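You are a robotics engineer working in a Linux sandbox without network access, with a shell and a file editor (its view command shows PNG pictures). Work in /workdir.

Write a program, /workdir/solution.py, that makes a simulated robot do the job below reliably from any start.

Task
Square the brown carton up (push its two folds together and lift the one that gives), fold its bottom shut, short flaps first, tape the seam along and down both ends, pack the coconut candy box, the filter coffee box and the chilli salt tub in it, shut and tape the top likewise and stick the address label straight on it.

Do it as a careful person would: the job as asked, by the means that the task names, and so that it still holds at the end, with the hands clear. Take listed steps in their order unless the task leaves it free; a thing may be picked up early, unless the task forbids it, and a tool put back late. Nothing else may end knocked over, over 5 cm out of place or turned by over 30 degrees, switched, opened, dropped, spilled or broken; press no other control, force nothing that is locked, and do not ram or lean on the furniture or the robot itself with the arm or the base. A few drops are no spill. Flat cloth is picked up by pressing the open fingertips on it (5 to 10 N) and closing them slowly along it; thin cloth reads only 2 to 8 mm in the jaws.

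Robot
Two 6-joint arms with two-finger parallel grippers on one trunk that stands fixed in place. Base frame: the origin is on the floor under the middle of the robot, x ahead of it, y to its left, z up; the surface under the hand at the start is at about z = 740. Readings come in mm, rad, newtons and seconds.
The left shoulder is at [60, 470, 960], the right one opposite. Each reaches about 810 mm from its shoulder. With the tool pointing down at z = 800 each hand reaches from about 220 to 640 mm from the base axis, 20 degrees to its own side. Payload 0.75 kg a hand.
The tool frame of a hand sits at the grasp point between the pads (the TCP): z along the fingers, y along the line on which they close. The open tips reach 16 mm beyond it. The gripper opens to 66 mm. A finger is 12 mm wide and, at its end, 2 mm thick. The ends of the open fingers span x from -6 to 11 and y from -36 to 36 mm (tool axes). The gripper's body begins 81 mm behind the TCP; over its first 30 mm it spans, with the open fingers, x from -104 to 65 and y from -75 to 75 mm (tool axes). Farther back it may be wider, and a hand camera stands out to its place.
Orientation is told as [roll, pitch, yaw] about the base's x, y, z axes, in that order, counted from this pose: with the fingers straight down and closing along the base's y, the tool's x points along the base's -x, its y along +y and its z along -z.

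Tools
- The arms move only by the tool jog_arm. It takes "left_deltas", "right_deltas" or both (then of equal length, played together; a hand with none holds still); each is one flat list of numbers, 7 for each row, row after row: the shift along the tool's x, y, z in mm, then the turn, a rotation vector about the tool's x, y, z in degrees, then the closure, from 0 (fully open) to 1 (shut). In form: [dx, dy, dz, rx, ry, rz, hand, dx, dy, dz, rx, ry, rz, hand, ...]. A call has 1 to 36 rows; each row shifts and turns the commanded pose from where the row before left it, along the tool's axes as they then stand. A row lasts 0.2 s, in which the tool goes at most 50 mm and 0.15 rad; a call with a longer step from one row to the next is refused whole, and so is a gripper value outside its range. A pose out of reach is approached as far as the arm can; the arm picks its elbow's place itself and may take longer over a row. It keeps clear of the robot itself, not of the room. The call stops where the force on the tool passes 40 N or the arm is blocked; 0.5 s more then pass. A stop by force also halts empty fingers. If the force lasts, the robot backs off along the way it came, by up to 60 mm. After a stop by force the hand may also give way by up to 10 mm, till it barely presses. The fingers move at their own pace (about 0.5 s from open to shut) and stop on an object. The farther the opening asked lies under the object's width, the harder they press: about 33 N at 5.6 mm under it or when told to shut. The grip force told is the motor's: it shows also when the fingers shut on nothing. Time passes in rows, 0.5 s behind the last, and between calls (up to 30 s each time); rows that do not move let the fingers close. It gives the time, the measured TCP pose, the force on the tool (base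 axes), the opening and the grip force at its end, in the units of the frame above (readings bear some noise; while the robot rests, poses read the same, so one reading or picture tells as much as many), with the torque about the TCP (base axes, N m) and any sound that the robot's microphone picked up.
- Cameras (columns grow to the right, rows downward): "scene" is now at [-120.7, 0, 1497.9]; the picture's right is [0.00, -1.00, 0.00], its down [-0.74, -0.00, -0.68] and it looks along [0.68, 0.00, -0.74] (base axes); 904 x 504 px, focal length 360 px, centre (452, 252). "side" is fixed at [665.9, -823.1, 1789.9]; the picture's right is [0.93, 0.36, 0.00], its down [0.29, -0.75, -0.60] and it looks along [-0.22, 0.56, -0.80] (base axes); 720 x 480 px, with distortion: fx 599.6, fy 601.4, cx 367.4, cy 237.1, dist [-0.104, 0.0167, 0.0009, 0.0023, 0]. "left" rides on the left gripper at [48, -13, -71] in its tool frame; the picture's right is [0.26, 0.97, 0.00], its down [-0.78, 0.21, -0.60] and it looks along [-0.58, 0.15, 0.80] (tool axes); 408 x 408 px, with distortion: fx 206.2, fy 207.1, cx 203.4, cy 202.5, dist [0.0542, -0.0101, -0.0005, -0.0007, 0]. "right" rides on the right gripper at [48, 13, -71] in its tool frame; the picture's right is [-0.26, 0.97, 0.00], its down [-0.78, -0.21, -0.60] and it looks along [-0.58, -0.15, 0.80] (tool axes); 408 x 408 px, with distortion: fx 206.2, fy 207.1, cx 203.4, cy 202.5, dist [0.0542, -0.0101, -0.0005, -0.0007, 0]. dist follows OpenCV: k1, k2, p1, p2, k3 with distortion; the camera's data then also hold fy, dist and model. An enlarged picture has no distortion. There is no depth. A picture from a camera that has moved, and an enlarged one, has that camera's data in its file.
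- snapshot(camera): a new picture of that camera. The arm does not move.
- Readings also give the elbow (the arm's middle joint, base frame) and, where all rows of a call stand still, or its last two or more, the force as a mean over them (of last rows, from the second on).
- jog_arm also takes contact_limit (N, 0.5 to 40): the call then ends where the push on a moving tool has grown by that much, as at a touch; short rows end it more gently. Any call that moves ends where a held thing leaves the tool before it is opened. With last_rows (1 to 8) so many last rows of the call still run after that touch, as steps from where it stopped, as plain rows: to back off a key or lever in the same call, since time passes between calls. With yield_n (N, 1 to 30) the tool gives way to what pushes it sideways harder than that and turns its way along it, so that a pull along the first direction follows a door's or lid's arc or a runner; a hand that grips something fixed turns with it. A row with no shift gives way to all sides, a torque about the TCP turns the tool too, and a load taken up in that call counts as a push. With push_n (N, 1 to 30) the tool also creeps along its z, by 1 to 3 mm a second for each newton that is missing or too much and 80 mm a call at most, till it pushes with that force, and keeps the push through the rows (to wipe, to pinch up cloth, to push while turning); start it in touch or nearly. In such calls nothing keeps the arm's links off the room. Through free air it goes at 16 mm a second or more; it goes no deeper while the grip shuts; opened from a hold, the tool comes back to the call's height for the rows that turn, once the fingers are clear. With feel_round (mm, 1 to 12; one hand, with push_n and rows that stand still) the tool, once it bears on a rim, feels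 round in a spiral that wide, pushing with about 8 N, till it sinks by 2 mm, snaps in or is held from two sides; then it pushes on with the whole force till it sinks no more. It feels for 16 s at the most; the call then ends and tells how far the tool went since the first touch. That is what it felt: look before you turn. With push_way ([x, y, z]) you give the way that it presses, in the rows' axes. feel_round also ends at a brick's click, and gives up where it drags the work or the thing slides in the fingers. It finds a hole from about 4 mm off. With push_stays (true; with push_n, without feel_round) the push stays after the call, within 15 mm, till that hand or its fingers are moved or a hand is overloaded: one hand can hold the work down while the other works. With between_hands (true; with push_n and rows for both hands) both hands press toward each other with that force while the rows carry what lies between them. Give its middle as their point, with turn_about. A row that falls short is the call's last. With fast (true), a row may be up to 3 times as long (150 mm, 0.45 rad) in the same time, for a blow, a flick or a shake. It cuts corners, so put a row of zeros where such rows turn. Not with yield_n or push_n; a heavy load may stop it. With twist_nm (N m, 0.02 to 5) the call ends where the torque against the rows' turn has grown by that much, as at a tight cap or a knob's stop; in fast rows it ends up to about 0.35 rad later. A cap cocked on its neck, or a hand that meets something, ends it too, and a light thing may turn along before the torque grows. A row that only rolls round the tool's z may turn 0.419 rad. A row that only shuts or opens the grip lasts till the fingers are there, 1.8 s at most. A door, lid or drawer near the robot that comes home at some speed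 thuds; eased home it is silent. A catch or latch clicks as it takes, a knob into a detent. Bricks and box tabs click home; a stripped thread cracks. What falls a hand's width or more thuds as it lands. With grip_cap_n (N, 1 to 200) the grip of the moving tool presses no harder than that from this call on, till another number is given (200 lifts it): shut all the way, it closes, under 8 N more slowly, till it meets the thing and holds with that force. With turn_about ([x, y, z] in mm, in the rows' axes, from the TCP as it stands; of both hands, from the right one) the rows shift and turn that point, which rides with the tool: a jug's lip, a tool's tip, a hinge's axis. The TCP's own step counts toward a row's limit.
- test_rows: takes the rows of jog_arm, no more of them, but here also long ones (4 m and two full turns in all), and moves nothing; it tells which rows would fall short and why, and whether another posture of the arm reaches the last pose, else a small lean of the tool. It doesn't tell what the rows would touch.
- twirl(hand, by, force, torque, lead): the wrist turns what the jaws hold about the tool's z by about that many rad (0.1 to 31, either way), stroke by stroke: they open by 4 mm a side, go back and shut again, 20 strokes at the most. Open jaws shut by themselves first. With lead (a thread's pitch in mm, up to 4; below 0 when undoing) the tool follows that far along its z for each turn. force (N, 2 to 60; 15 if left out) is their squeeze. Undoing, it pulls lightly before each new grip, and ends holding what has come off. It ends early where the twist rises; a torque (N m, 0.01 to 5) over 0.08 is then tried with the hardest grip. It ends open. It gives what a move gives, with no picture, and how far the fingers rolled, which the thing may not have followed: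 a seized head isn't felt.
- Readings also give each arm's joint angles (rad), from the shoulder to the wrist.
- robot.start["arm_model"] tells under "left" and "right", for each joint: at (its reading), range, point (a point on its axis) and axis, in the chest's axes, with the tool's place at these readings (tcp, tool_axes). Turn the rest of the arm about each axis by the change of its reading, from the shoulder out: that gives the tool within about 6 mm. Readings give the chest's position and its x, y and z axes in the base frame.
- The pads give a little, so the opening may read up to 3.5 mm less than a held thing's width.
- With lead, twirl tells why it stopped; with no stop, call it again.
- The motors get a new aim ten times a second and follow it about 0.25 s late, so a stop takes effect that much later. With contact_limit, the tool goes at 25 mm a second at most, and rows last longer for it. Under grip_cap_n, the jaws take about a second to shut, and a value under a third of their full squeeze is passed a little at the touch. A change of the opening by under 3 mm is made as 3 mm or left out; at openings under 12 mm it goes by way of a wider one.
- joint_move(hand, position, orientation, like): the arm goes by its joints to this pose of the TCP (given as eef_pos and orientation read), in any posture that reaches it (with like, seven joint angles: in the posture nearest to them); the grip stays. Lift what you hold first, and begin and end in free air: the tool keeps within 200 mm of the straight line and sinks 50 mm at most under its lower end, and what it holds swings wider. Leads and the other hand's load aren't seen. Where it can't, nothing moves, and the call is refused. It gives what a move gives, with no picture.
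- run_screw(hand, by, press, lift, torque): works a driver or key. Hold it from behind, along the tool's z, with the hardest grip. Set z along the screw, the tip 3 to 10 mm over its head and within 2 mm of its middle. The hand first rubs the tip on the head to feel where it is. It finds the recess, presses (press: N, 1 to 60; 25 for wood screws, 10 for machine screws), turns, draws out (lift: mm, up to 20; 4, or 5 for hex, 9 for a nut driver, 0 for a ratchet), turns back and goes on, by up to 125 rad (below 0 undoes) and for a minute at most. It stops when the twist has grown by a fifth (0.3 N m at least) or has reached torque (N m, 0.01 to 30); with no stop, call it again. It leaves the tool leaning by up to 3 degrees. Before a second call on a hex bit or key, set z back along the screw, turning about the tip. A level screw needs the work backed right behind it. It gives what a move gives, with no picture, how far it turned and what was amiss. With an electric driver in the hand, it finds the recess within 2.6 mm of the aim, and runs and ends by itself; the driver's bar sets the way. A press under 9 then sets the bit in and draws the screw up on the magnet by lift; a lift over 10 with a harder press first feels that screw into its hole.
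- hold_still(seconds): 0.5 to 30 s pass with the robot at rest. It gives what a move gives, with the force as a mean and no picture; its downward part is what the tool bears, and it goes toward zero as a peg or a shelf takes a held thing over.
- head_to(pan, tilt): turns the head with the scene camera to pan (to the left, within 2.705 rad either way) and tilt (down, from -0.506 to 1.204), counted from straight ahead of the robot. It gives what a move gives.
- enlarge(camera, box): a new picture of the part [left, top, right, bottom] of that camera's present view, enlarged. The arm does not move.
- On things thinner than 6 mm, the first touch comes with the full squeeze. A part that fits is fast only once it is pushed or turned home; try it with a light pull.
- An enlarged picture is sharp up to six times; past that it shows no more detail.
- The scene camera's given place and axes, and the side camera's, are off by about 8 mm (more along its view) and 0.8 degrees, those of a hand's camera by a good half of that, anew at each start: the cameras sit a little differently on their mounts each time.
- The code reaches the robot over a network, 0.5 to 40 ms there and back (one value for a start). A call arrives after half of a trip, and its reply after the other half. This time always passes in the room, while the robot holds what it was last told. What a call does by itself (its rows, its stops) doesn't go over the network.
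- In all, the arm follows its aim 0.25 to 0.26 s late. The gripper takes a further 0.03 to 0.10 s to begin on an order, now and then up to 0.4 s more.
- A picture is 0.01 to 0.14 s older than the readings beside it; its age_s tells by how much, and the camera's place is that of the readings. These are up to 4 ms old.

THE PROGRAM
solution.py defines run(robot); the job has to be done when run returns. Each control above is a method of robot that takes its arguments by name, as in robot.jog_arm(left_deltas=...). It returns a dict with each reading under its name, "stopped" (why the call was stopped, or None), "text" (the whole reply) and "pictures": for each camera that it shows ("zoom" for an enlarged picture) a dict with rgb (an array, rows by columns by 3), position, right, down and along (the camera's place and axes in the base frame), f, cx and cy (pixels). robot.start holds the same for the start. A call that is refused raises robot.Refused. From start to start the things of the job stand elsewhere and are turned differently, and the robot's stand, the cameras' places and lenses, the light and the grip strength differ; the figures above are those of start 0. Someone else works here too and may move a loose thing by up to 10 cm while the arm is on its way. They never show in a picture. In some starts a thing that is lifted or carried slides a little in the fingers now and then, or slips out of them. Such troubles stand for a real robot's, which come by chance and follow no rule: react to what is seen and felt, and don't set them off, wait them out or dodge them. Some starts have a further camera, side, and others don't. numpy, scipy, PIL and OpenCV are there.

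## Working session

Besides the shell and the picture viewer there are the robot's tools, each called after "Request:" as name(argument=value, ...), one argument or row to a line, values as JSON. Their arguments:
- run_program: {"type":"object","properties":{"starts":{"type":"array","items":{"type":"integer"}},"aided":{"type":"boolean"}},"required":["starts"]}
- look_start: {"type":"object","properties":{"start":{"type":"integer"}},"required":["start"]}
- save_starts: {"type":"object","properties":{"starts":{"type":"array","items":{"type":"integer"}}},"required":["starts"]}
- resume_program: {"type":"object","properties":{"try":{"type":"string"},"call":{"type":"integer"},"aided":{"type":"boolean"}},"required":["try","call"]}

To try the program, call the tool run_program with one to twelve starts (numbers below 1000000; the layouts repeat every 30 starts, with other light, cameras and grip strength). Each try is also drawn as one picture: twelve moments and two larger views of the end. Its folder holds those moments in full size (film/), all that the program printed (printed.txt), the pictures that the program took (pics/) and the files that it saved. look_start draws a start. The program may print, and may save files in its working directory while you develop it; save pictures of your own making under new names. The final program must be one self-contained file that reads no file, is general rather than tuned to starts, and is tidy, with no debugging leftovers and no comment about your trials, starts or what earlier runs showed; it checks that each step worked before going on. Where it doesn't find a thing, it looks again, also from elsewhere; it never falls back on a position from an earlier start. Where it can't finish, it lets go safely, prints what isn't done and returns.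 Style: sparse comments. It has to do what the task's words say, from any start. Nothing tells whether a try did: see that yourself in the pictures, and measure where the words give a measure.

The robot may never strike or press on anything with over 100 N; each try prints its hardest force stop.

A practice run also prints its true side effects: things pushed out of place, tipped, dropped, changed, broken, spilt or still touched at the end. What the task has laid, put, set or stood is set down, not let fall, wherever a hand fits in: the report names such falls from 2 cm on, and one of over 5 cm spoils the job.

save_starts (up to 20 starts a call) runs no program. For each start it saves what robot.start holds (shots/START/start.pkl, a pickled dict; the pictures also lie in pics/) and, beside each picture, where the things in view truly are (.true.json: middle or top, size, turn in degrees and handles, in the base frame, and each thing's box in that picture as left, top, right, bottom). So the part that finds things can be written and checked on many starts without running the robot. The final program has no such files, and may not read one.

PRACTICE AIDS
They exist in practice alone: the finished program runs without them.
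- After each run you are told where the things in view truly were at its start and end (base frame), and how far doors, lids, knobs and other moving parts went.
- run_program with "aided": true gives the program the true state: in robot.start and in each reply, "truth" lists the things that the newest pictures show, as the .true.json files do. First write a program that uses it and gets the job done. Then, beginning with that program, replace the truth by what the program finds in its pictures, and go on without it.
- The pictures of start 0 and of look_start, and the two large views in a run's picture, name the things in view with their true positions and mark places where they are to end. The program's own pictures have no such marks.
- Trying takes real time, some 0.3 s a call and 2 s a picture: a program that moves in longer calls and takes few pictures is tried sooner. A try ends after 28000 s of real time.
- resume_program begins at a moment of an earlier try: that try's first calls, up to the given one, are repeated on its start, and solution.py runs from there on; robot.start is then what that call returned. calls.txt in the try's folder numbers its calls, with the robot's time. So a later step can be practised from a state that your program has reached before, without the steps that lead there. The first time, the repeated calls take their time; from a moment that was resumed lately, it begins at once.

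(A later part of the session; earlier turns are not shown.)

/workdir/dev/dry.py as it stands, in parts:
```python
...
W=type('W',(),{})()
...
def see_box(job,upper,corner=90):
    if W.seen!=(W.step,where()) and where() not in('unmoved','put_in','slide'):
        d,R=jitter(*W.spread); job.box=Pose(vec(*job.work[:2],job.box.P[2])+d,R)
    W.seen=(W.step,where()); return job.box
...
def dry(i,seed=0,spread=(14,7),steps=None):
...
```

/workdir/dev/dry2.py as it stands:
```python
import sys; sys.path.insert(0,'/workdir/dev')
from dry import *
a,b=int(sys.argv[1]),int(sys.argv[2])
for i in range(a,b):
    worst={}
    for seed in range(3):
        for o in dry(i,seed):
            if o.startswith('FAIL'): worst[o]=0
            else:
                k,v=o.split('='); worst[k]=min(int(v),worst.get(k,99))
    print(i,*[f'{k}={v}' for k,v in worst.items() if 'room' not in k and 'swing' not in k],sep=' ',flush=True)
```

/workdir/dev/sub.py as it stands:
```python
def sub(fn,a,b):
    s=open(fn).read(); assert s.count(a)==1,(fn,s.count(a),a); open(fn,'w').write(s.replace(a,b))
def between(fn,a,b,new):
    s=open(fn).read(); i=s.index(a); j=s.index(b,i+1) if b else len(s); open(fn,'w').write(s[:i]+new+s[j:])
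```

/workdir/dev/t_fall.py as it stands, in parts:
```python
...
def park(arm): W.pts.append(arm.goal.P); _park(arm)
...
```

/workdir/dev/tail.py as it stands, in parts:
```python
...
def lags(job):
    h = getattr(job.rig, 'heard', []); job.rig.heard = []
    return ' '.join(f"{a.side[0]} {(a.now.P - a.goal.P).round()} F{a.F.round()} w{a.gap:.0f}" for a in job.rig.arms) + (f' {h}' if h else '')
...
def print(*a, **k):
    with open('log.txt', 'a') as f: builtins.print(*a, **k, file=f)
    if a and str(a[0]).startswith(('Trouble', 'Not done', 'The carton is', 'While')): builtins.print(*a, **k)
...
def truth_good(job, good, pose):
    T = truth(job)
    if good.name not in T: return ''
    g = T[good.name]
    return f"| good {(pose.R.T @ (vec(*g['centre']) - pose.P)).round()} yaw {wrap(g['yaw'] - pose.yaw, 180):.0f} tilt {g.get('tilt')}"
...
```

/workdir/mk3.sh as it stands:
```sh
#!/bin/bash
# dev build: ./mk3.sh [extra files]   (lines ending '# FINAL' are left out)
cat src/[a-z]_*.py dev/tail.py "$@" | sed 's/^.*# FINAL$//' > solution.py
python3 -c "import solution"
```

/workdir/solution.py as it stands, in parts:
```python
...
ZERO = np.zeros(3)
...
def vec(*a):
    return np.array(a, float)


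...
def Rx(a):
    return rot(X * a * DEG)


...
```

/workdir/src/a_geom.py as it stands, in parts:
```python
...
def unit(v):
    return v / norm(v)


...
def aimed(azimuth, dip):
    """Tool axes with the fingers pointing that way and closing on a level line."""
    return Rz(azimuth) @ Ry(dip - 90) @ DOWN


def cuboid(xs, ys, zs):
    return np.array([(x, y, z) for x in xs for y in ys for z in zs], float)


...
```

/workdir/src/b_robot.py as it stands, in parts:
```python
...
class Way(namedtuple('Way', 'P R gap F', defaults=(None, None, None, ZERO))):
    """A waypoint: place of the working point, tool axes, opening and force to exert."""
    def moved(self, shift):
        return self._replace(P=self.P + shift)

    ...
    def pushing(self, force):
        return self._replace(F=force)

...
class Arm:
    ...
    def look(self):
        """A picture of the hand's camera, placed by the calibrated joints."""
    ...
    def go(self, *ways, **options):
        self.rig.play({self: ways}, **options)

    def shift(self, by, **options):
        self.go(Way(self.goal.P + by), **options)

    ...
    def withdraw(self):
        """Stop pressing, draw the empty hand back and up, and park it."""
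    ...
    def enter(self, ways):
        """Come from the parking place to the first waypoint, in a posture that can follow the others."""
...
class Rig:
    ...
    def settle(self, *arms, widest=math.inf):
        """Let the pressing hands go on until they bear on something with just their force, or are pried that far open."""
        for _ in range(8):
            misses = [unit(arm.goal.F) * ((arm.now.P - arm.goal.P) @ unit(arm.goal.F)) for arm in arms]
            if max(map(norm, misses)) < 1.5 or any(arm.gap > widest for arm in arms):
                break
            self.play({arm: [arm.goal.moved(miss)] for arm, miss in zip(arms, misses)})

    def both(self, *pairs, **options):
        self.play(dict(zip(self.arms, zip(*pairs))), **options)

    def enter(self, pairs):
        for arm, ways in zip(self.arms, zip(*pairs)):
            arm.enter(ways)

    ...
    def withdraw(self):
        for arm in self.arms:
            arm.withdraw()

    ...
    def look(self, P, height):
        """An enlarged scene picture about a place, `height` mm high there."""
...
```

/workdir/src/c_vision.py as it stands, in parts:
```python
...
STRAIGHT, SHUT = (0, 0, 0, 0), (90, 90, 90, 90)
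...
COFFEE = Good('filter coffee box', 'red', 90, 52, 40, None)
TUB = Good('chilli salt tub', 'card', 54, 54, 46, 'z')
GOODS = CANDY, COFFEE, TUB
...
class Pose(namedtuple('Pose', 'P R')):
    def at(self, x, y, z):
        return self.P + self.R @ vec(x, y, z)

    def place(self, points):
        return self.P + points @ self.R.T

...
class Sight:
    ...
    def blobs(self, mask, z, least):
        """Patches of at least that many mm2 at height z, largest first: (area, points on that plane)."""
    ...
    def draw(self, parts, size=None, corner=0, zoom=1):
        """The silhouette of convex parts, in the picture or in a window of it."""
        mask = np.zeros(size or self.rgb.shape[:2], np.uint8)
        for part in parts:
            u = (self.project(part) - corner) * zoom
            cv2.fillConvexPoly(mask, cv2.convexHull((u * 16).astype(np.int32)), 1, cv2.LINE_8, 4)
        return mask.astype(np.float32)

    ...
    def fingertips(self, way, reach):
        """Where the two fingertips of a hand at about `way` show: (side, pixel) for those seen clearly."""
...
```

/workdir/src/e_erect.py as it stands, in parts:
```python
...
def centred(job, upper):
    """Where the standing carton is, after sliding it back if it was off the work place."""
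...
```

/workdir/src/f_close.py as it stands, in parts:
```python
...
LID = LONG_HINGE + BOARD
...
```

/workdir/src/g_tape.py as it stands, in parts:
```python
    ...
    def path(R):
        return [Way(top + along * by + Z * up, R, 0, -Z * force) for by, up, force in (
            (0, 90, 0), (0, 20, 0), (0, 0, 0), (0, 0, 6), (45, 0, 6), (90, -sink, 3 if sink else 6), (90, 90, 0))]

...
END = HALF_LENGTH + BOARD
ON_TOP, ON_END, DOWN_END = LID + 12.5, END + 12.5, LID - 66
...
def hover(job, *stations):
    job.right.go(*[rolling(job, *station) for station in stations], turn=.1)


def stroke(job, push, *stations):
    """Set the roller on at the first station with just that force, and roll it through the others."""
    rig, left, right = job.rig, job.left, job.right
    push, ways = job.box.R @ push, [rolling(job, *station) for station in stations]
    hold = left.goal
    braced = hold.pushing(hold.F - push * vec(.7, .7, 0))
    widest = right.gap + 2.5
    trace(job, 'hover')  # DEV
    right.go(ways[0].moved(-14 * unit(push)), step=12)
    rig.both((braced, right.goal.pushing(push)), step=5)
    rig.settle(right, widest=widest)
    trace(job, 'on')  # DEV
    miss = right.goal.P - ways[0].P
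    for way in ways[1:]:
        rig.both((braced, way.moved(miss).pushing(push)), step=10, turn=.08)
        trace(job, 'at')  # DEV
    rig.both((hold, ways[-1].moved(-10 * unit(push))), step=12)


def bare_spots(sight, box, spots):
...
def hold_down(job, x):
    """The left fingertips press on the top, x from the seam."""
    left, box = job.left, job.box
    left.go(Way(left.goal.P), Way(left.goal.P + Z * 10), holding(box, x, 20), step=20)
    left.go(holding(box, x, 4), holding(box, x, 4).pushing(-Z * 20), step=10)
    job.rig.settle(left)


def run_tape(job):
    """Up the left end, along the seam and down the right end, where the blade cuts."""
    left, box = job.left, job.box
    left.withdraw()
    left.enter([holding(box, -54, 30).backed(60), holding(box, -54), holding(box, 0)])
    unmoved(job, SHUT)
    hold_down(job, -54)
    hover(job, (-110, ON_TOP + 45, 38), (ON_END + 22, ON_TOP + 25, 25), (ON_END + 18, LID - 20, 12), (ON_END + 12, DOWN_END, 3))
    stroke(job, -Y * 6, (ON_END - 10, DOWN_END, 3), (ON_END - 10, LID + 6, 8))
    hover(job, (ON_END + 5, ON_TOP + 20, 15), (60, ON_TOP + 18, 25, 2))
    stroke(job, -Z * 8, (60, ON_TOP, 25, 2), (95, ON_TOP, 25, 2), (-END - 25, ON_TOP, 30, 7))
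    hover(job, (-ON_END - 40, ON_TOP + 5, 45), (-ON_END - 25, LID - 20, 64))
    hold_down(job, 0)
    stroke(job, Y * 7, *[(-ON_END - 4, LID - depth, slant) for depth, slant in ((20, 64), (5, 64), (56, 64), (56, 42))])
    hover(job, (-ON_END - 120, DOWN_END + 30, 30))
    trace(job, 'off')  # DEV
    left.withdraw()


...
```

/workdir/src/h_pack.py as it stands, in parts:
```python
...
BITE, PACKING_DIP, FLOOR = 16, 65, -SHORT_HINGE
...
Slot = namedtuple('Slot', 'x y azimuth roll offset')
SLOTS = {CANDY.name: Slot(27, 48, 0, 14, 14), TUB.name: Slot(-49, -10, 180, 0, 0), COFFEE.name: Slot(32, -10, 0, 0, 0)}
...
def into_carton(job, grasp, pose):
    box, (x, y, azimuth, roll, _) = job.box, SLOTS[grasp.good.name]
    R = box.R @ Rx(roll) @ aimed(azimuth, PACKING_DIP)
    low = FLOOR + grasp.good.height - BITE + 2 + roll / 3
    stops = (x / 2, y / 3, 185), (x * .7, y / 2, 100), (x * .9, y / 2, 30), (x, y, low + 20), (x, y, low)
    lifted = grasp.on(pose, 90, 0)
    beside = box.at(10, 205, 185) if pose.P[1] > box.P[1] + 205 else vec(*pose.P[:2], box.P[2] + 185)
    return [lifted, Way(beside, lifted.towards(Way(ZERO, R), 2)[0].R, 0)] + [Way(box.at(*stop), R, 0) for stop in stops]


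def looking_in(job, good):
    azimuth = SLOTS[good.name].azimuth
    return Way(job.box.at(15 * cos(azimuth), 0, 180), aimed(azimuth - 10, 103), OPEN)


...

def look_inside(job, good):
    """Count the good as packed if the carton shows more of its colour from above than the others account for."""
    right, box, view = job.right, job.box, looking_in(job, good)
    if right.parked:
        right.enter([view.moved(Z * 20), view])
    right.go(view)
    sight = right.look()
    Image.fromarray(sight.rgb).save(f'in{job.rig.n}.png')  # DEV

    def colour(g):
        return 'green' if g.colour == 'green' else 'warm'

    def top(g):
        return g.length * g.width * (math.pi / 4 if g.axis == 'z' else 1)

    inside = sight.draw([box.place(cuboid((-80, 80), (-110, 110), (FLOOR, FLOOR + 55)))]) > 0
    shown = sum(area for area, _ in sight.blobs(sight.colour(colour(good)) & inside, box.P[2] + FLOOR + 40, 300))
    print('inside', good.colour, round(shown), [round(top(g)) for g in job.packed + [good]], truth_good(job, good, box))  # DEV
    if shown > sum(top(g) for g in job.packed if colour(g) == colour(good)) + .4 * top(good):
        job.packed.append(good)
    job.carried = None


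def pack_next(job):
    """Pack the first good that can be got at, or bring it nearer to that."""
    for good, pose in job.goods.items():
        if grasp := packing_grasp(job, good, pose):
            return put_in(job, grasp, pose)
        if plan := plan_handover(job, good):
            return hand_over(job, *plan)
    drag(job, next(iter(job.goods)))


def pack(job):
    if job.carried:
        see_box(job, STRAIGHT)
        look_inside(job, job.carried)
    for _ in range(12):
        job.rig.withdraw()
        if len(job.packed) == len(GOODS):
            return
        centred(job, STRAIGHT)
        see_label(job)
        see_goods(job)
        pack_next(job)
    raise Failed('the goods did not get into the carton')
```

```bash
cd /workdir
python3 - <<'E'
import sys; sys.path.insert(0,'dev')
from sub import *
g='src/g_tape.py'
sub(g,'''    """Set the roller on at the first station with just that force, and roll it through the others."""
''','''    """Set the roller on with just that force and roll it through the stations. Gives how far off it met the card."""
''')
sub(g,'''    rig.both((hold, ways[-1].moved(-10 * unit(push))), step=12)
''','''    rig.both((hold, ways[-1].moved(-10 * unit(push))), step=12)
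    return miss
''')
sub(g,'''    stroke(job, -Z * 8, (60, ON_TOP, 25, 2), (95, ON_TOP, 25, 2), (-END - 25, ON_TOP, 30, 7))
    hover(job, (-ON_END - 40, ON_TOP + 5, 45), (-ON_END - 25, LID - 20, 64))
    hold_down(job, 0)
    stroke(job, Y * 7, *[(-ON_END - 4, LID - depth, slant) for depth, slant in ((20, 64), (5, 64), (56, 64), (56, 42))])
''','''    miss = stroke(job, -Z * 8, (60, ON_TOP, 25, 2), (95, ON_TOP, 25, 2), (-END - 25, ON_TOP, 30, 7))
    edge = LID + np.clip(miss[2], -10, 15) - 8 * (job.tries % 2)
    hover(job, (-ON_END - 40, ON_TOP + 5, 45), (-ON_END - 25, edge - 28, 64))
    hold_down(job, 0)
    stroke(job, Y * 7, *[(-ON_END - 4, edge - depth, slant) for depth, slant in ((28, 64), (6, 64), (56, 64), (56, 42))])
''')
h='src/h_pack.py'
sub(h,'''    stops = (x / 2, y / 3, 185), (x * .7, y / 2, 100), (x * .9, y / 2, 30), (x, y, low + 20), (x, y, low)
''','''    stops = (x / 2, y / 3, 185), (x * .7, y / 2, 100), (x * .9, y / 2, 42), (x, y, low + 44), (x, y, low)
''')
between(h,'def look_inside(job, good):','def pack_next(job):','''def patches_inside(job, view, *colours):
    """What the carton shows of these colours from above: (area, outline)."""
    right, box = job.right, job.box
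    if right.parked:
        right.enter([view.moved(Z * 20), view])
    right.go(view)
    sight = right.look()
    Image.fromarray(sight.rgb).save(f'in{job.rig.n}.png')  # DEV
    inside = sight.draw([box.place(cuboid((-80, 80), (-110, 110), (FLOOR, FLOOR + 55)))]) > 0
    return sight.blobs(sight.colour(*colours) & inside, box.P[2] + FLOOR + 40, 300)


def look_inside(job, good):
    """Count the good as packed if the carton shows more of its colour than the others account for."""
    def colour(g):
        return 'green' if g.colour == 'green' else 'warm'

    def top(g):
        return g.length * g.width * (math.pi / 4 if g.axis == 'z' else 1)

    shown = sum(area for area, _ in patches_inside(job, looking_in(job, good), colour(good)))
    print('inside', good.colour, round(shown), [round(top(g)) for g in job.packed + [good]], truth_good(job, good, job.box))  # DEV
    if shown > sum(top(g) for g in job.packed if colour(g) == colour(good)) + .4 * top(good):
        job.packed.append(good)
    job.carried = None


def draw_left(job, x, y, by):
    """Slide the good at that place in the carton to the left, under the fingertips."""
    right, box = job.right, job.box
    R = box.R @ Rx(-18) @ aimed(0 if x > 0 else 180, PACKING_DIP)
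    x = math.copysign(np.clip(abs(x), 18, 50), x)
    down = [Way(box.at(*stop), R, 16) for stop in ((x / 2, 0, 185), (x * .7, -10, 100), (x, y / 2, 42), (x, y, FLOOR + 62))]
    on = down[-1].moved(-Z * 20).pushing(-Z * 4)
    right.enter(down + [on, on.moved(box.R @ Y * by)])
    right.go(*down[1:], step=20)
    right.go(on, step=8)
    job.rig.settle(right)
    print('on stray', x, y, by, lags(job), ((right.goal.P - box.P) @ box.R).round())  # DEV
    right.shift(box.R @ Y * by, step=8)
    right.go(right.goal.pushing(ZERO).moved(Z * 20), *down[-2::-1], step=20)
    right.park()


def clear_right_end(job):
    """Look into the packed carton, and move what has strayed into the right short flap's sweep."""
    for _ in range(3):
        box = see_box(job, STRAIGHT)
        outlines = [points for area, points in patches_inside(job, looking_in(job, COFFEE), 'green', 'warm') if area > 900]
        x, y, _ = ((np.vstack([box.P, *outlines]) - box.P) @ box.R).T
        print('rightmost', y.min().round(), len(outlines), *[truth_good(job, g, box) for g in GOODS])  # DEV
        if y.min() > -48:
            break
        job.right.withdraw()
        draw_left(job, x[y < y.min() + 14].mean(), y.min() + 24, -28 - y.min())
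    job.right.withdraw()


''')
sub(h,'''            return
        centred(job, STRAIGHT)
''','''            return clear_right_end(job)
        centred(job, STRAIGHT)
''')
E
cat dev/dry.py; grep -n "def see_box" -A45 src/e_erect.py; grep -n "def centred" -A14 src/e_erect.py;  grep -n "def unmoved" -A10 src/e_erect.py
```

```text
"""Kinematic dry run: python3 dev/dry.py [layouts]"""
import sys, pickle, inspect, glob, math
sys.path.insert(0,'/workdir/dev')
from layouts import layout
src=''.join(open(f).read() for f in sorted(glob.glob('/workdir/src/[a-z]_*.py')))
exec('\n'.join(l if not l.endswith('# DEV') else '' for l in src.split('\n')))
GUNS=pickle.load(open('/workdir/dev/guns.pkl','rb'))
EDGES=pickle.load(open('/workdir/dev/edges.pkl','rb'))
W=type('W',(),{})()
def where():
    return [f.function for f in inspect.stack(0)[2:] if f.function not in ('go','play','both','shift','grip','<listcomp>','enter','jump','park','row','_row','fake_call','call','<dictcomp>')][0]
class Dummy:
    def share(s,*a): return 1
def fake_call(rig,tool,**k):
    for a in rig.arms:
        if tool=='jog_arm' and a.side+'_deltas' in k:
            a.motors=a.plan.copy(); a.gap=a.goal.gap
            if a.gap==0:
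                names=[f.function for f in inspect.stack(0)]
                if a.side=='right' and ('take_gun' in names or W.job.gun): a.gap=22
                if 'pick' in names or 'put_in' in names or 'hand_over' in names: a.gap=W.good.width-1.5
    return {'text':'','stopped':None}
Rig.call=fake_call
Rig.look=lambda *a,**k: Dummy(); Arm.look=lambda *a: Dummy(); Rig.face=lambda *a: 0
def note(kind,val):
    key=(W.step,W.at,kind); W.notes[key]=min(val,W.notes.get(key,1e9))
def check(arm,q,jump=False):
    job=W.job; p,R=chain(arm.side,q)[:2]
    pts=hand_points(Way(p+R@TIP,R,arm.goal.gap))
    blocks=[(pose,vec(*g[2:5])/2) for g,pose in job.goods.items() if not (W.at in('pick','put_in','hand_over','carrying','drag') and g==W.good or W.at=='drag' or g in job.packed)]
    ob=obstacles(job)[len(job.goods):]
    if W.at!='take_label': blocks+=ob[:2]
    if not job.gun and W.at not in('take_gun','put_gun_back'): blocks+=ob[2:7]
    if blocks: note(arm.side[0]+'-things',clearance(pts,blocks))
    note(arm.side[0]+'-table',pts[16:,2].min()-TABLE)
    if jump and job.box: note(arm.side[0]+'-jumpbox',clearance(pts,[(Pose(job.box.P+Z*(0 if job.box.P[2]==INVERTED or not job.folded else -40),job.box.R),vec(84,114,W.top if job.box.P[2]==INVERTED or not job.folded else 94))]))
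    note(arm.side[0]+'-room',100*min((q-LOW).min(),(HIGH-q).min()))
def _row(arm,way):
    q=arm.joints(way,arm.plan); note(arm.side[0]+'-swing',100*(.5-np.abs(q-arm.plan).max())); arm.plan,arm.goal=q,way; check(arm,q); return [0]*7
Arm.row=_row
_play=Rig.play
def play(rig,*a,**k):
    W.at=where(); return _play(rig,*a,**k)
Rig.play=play
def jump(arm,q):
    W.at=where()+'/jump'; W.top=54 if W.job.folded else 131
    for u in np.linspace(0,1,12)[1:]: check(arm,arm.plan+(q-arm.plan)*u,True)
    arm.plan=q; arm.motors=q.copy(); arm.goal=arm.way_at(q)
Arm.jump=jump
Rig.settle=lambda *a, **k: 0
def resync(arm): arm.plan,arm.goal=arm.motors,arm.now
Arm.resync=resync
def touch_table(job): job.touches=[1]
def jitter(mm,deg): return vec(*W.rng.uniform(-mm,mm,2),0),Rz(W.rng.uniform(-deg,deg))
def see_flat(job):
    if where()=='make_room':
        W.n+=1
        if W.n==3:
            d,R=jitter(7,3); W.flat=Pose(roomiest_place(job)+d,R)
    job.lying=vec(*W.flat.P[:2],W.flat.yaw,2,0); return W.flat
def see_lying(job,corners,free=0):
    c={(2,8,15):12,(2,20,35,50):22,(40,70,90,112):112,(25,45,75,90,105):91}.get(corners,corners[0])
    job.lying[3]=c; return W.flat,c
def see_box(job,upper,corner=90):
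    if W.seen!=(W.step,where()) and where() not in('unmoved','put_in','slide'):
        d,R=jitter(*W.spread); job.box=Pose(vec(*job.work[:2],job.box.P[2])+d,R)
    W.seen=(W.step,where()); return job.box
def see_label(job): return job.label
def see_goods(job): job.goods={g:p for g,p in job.goods.items() if g not in job.packed}
def search(rig,find,near=None,height=0): return W.job.gun_home
def find_held_gun(*a): return vec(W.rng.uniform(12,24),W.rng.uniform(-5,5),-3)
def seam_is_bare(job): return where()=='tape'
def bare_spots(*a): return []
def fit_good(sight,good,*a): W.good=good; return W.job.goods[good],1
_pick=pick
def pick(job,arm,grasp,*a): W.good=grasp.good; W.plan.append(arm.side[0]+grasp.good.colour); _pick(job,arm,grasp,*a)
_drag=drag
def drag(job,good):
    W.plan.append('drag'+good.colour); W.good=good; _drag(job,good); job.goods[good]=Pose(vec(*job.left.goal.P[:2],job.goods[good].P[2]),job.goods[good].R)
_li=look_inside
def look_inside(job,good):
    try: _li(job,good)
    except AttributeError: pass
    job.packed.append(good); job.carried=None
def find_held_label(*a): return vec(0,0,0,30)
def check_label(job): pass
def dry(i,seed=0,spread=(14,7),steps=None):
    T=layout(i); W.rng=np.random.default_rng(seed*100+i); W.notes={}; W.n=0; W.seen=0; W.spread=spread; W.plan=[]; W.packed={}
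    rig=Rig.__new__(Rig); rig.arms=[]
    for side in('left','right'):
        a=Arm.__new__(Arm); a.rig,a.side,a.zero,a.mount,a.point,a.load,a.gap=rig,side,np.zeros(6),ZERO,TIP,(ZERO,ZERO),OPEN
        a.outward=Y if side=='left' else -Y; a.goal=Way(gap=OPEN); a.held=None; a.motors=np.r_[PARKED,RESTING]; a.resync(); rig.arms.append(a)
    rig.left,rig.right=rig.arms; rig.wide=Dummy(); rig.wide.origin=vec(-120,0,1498)
    job=W.job=Job(rig); c=T['brown carton inside']; yaw=c['yaw']+90
    W.flat=Pose(vec(*c.get('top',c.get('centre'))[:2],TABLE)+Rz(yaw)@X*45,Rz(yaw))
    job.edge=EDGES.get(i,255); job.work=vec(np.clip(job.edge+90,365,410),WORK_Y,TABLE)
    g=GUNS[i]; job.gun_home=job.gun_left=Pose(vec(g[0],g[1],GUN_HEIGHT),Rz(g[2]))
    job.goods={g:Pose(vec(*T[g.name]['centre']),Rz(T[g.name]['yaw'])) for g in GOODS}
    l=T['address label']; job.label=Pose(vec(*l['centre']),Rz(l['yaw']+90))
    out=[]
    for n,(name,step,_) in enumerate(STEPS[1:],1):
        W.step=f'{n}{step.__name__}'
        try: step(job)
        except Failed as e:
            out.append(f'FAIL {W.step} {[f.function for f in inspect.trace()][1:3]} {str(e)[:70]}')
            job.gun=None
            for a in rig.arms: a.point=TIP; a.motors=np.r_[PARKED,RESTING]; a.resync()
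            if n<=2: job.box=Pose(vec(*job.work[:2],INVERTED),np.eye(3))
            if n==5: job.box,job.folded=Pose(vec(*job.work[:2],UPRIGHT),np.eye(3)),False
            if n==6: job.goods={}
    lim={'things':3,'table':3,'jumpbox':8,'room':4,'swing':20}
    out+=[f'{s}.{a}.{k}={v:.0f}' for (s,a,k),v in W.notes.items() if v<lim[k[2:]]]
    return out
if __name__=='__main__':
    for i in [int(a) for a in sys.argv[1:]] or range(30):
        print(i,*dry(i),W.plan,sep=' | ',flush=True)
175:def see_box(job, upper, corner=90):
176-    """Where the standing carton is; job.box holds the guess, `upper` the folds of its upper flaps."""
177-    z = job.box.P[2]
178-    lower = STRAIGHT if z == INVERTED else SHUT
179-
180-    def shape(x, y, yaw, angle=corner):
181-        return Pose(vec(x, y, z), Rz(yaw)).place(carton_shape(angle, upper, lower))
182-
183-    def find(sight):
184-        count = 3 if corner else 4
185-        starts = [(*job.box.P[:2] + d, job.box.yaw, 90)[:count] for d in ((0, 0), (40, 0), (-40, 0), (0, 40), (0, -40))]
186-        x, quality = sight.fit([(shape, ['card'], ['table'])], starts, (8, 8, 4, 4)[:count], doubt=vec(40, 40, 5, 9)[:count])
187-        print('box', x.round(1), round(quality, 2), round(sight.explained(shape(*x), 'card'), 2), truth_box(job))  # DEV
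188-        if quality < .88 or sight.explained(shape(*x), 'card') < .8:
189-            raise Failed('the standing carton is not seen')
190-        return x
191-
192-    x = search(job.rig, find, job.box.P + Z * 20, 440)
193-    job.box = Pose(vec(*x[:2], z), Rz(x[2]))
194-    return job.box
195-
196-
197-def unmoved(job, upper):
198-    before = job.box
199-    box = see_box(job, upper)
200-    print('unmoved', (box.P - before.P).round(1), round(box.yaw - before.yaw, 1))  # DEV
201-    if norm(box.P - before.P) > 12 or abs(box.yaw - before.yaw) > 6:
202-        raise Failed('the carton has been moved')
203-    job.box = before
204-
205-
206-def at_ends(pose, reach, dip, roll, gap=58):
207-    """Both hands before the end walls; roll turns them about the carton's length."""
208-    return tuple(Way(pose.at(0, s * reach, 0), pose.R @ Ry(roll) @ aimed(-90 * s, dip), gap) for s in (1, -1))
209-
210-
211-def squeezing(pair, force):
212-    towards = unit(pair[1].P - pair[0].P) * force
213-    return pair[0].pushing(towards), pair[1].pushing(-towards)
214-
215-
216-def at_wall(pose, s, reach, side, lean):
217-    """A hand before the left (s 1) or right end wall; with side 1 or -1, a finger reaches round the far or near corner."""
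218-    R = min((aimed(-s * lean[0], lean[1]) @ Rz(roll) for roll in range(-66, 67, 2)), key=lambda R: abs(R[1, 1] + .34 * side))
219-    P = vec(side * (83 - 33 * abs(R[0, 1])), s * reach, 0) + abs(side) * vec(0, -11 * s, 20)
220-    return Way(pose.at(*P), pose.R @ R, OPEN)
273:def centred(job, upper):
274-    """Where the standing carton is, after sliding it back if it was off the work place."""
275-    box = see_box(job, upper)
276-    for leeway in (.6 if job.tries else 1, 1):
277-        if norm(box.P[:2] - job.work[:2]) > 20 * leeway or abs(box.yaw) > 8 * leeway:
278-            box = slide(job, upper, job.work)
279-            print('slid', (box.P - job.work).round()[:2], round(box.yaw), truth_box(job)[:44])  # DEV
280-    return box
281-
282-
283-def stand(job):
284-    """Squeeze the end walls and roll the carton on to its top flaps."""
285-    rig = job.rig
286-    wall, corner = see_lying(job, (job.lying[3],))
287-    start = wall.at(0, -127 * cos(corner), 127)
197:def unmoved(job, upper):
198-    before = job.box
199-    box = see_box(job, upper)
200-    print('unmoved', (box.P - before.P).round(1), round(box.yaw - before.yaw, 1))  # DEV
201-    if norm(box.P - before.P) > 12 or abs(box.yaw - before.yaw) > 6:
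202-        raise Failed('the carton has been moved')
203-    job.box = before
204-
205-
206-def at_ends(pose, reach, dip, roll, gap=58):
207-    """Both hands before the end walls; roll turns them about the carton's length."""
```

```bash
cd /workdir && python3 - <<'E'
import sys; sys.path.insert(0,'dev')
from sub import *
sub('src/h_pack.py','''        box = see_box(job, STRAIGHT)
        outlines''','''        box = centred(job, STRAIGHT)
        outlines''')
sub('dev/dry.py','''_li=look_inside
''','''_pi=patches_inside
def patches_inside(job,view,*c):
    try: _pi(job,view,*c)
    except AttributeError: pass
    return [(2000,job.box.place(vec(W.rng.uniform(-55,55),W.rng.uniform(-108,-49),0)[None]))]
_li=look_inside
''')
E
(timeout 560 python3 dev/dry2.py 0 6 > /tmp/d1.txt 2>&1 &  timeout 560 python3 dev/dry2.py 15 21 > /tmp/d2.txt 2>&1; wait); cut -c1-400 /tmp/d1.txt /tmp/d2.txt
```

```text
0 5turn_over.turn_over.r-things=0 1square_up.square.l-things=1
1 1square_up.crack.r-things=-6 5turn_over.turn_over.r-things=2 7shut.crease/jump.r-jumpbox=8
2 1square_up.crack.l-things=3 1square_up.square.l-things=3 3shut.crease/jump.r-jumpbox=6
3 1square_up.square.l-things=0
4 6pack.pick.l-things=0
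5 1square_up.square.l-things=3
15 1square_up.square.l-things=3
16 3shut.crease/jump.r-jumpbox=5 6pack.pick.l-things=2
17
18 3shut.crease/jump.r-jumpbox=5
19 1square_up.square.l-things=1 5turn_over.turn_over.r-things=0 1square_up.crack.r-things=-4
20
```

```bash
cd /workdir && cat > dev/stray.py <<'E'
import os
_n=int(os.getcwd().split('start')[-1]) if 'start' in os.getcwd() else 999
if _n<100:
    if _n%3!=1: SLOTS[COFFEE.name]=Slot(32,-46,0,-14,0)
    if _n%3!=0: SLOTS[TUB.name]=Slot(-49,-46,180,-14,0)
E
./mk3.sh dev/stray.py
```

```text
(no output)
```

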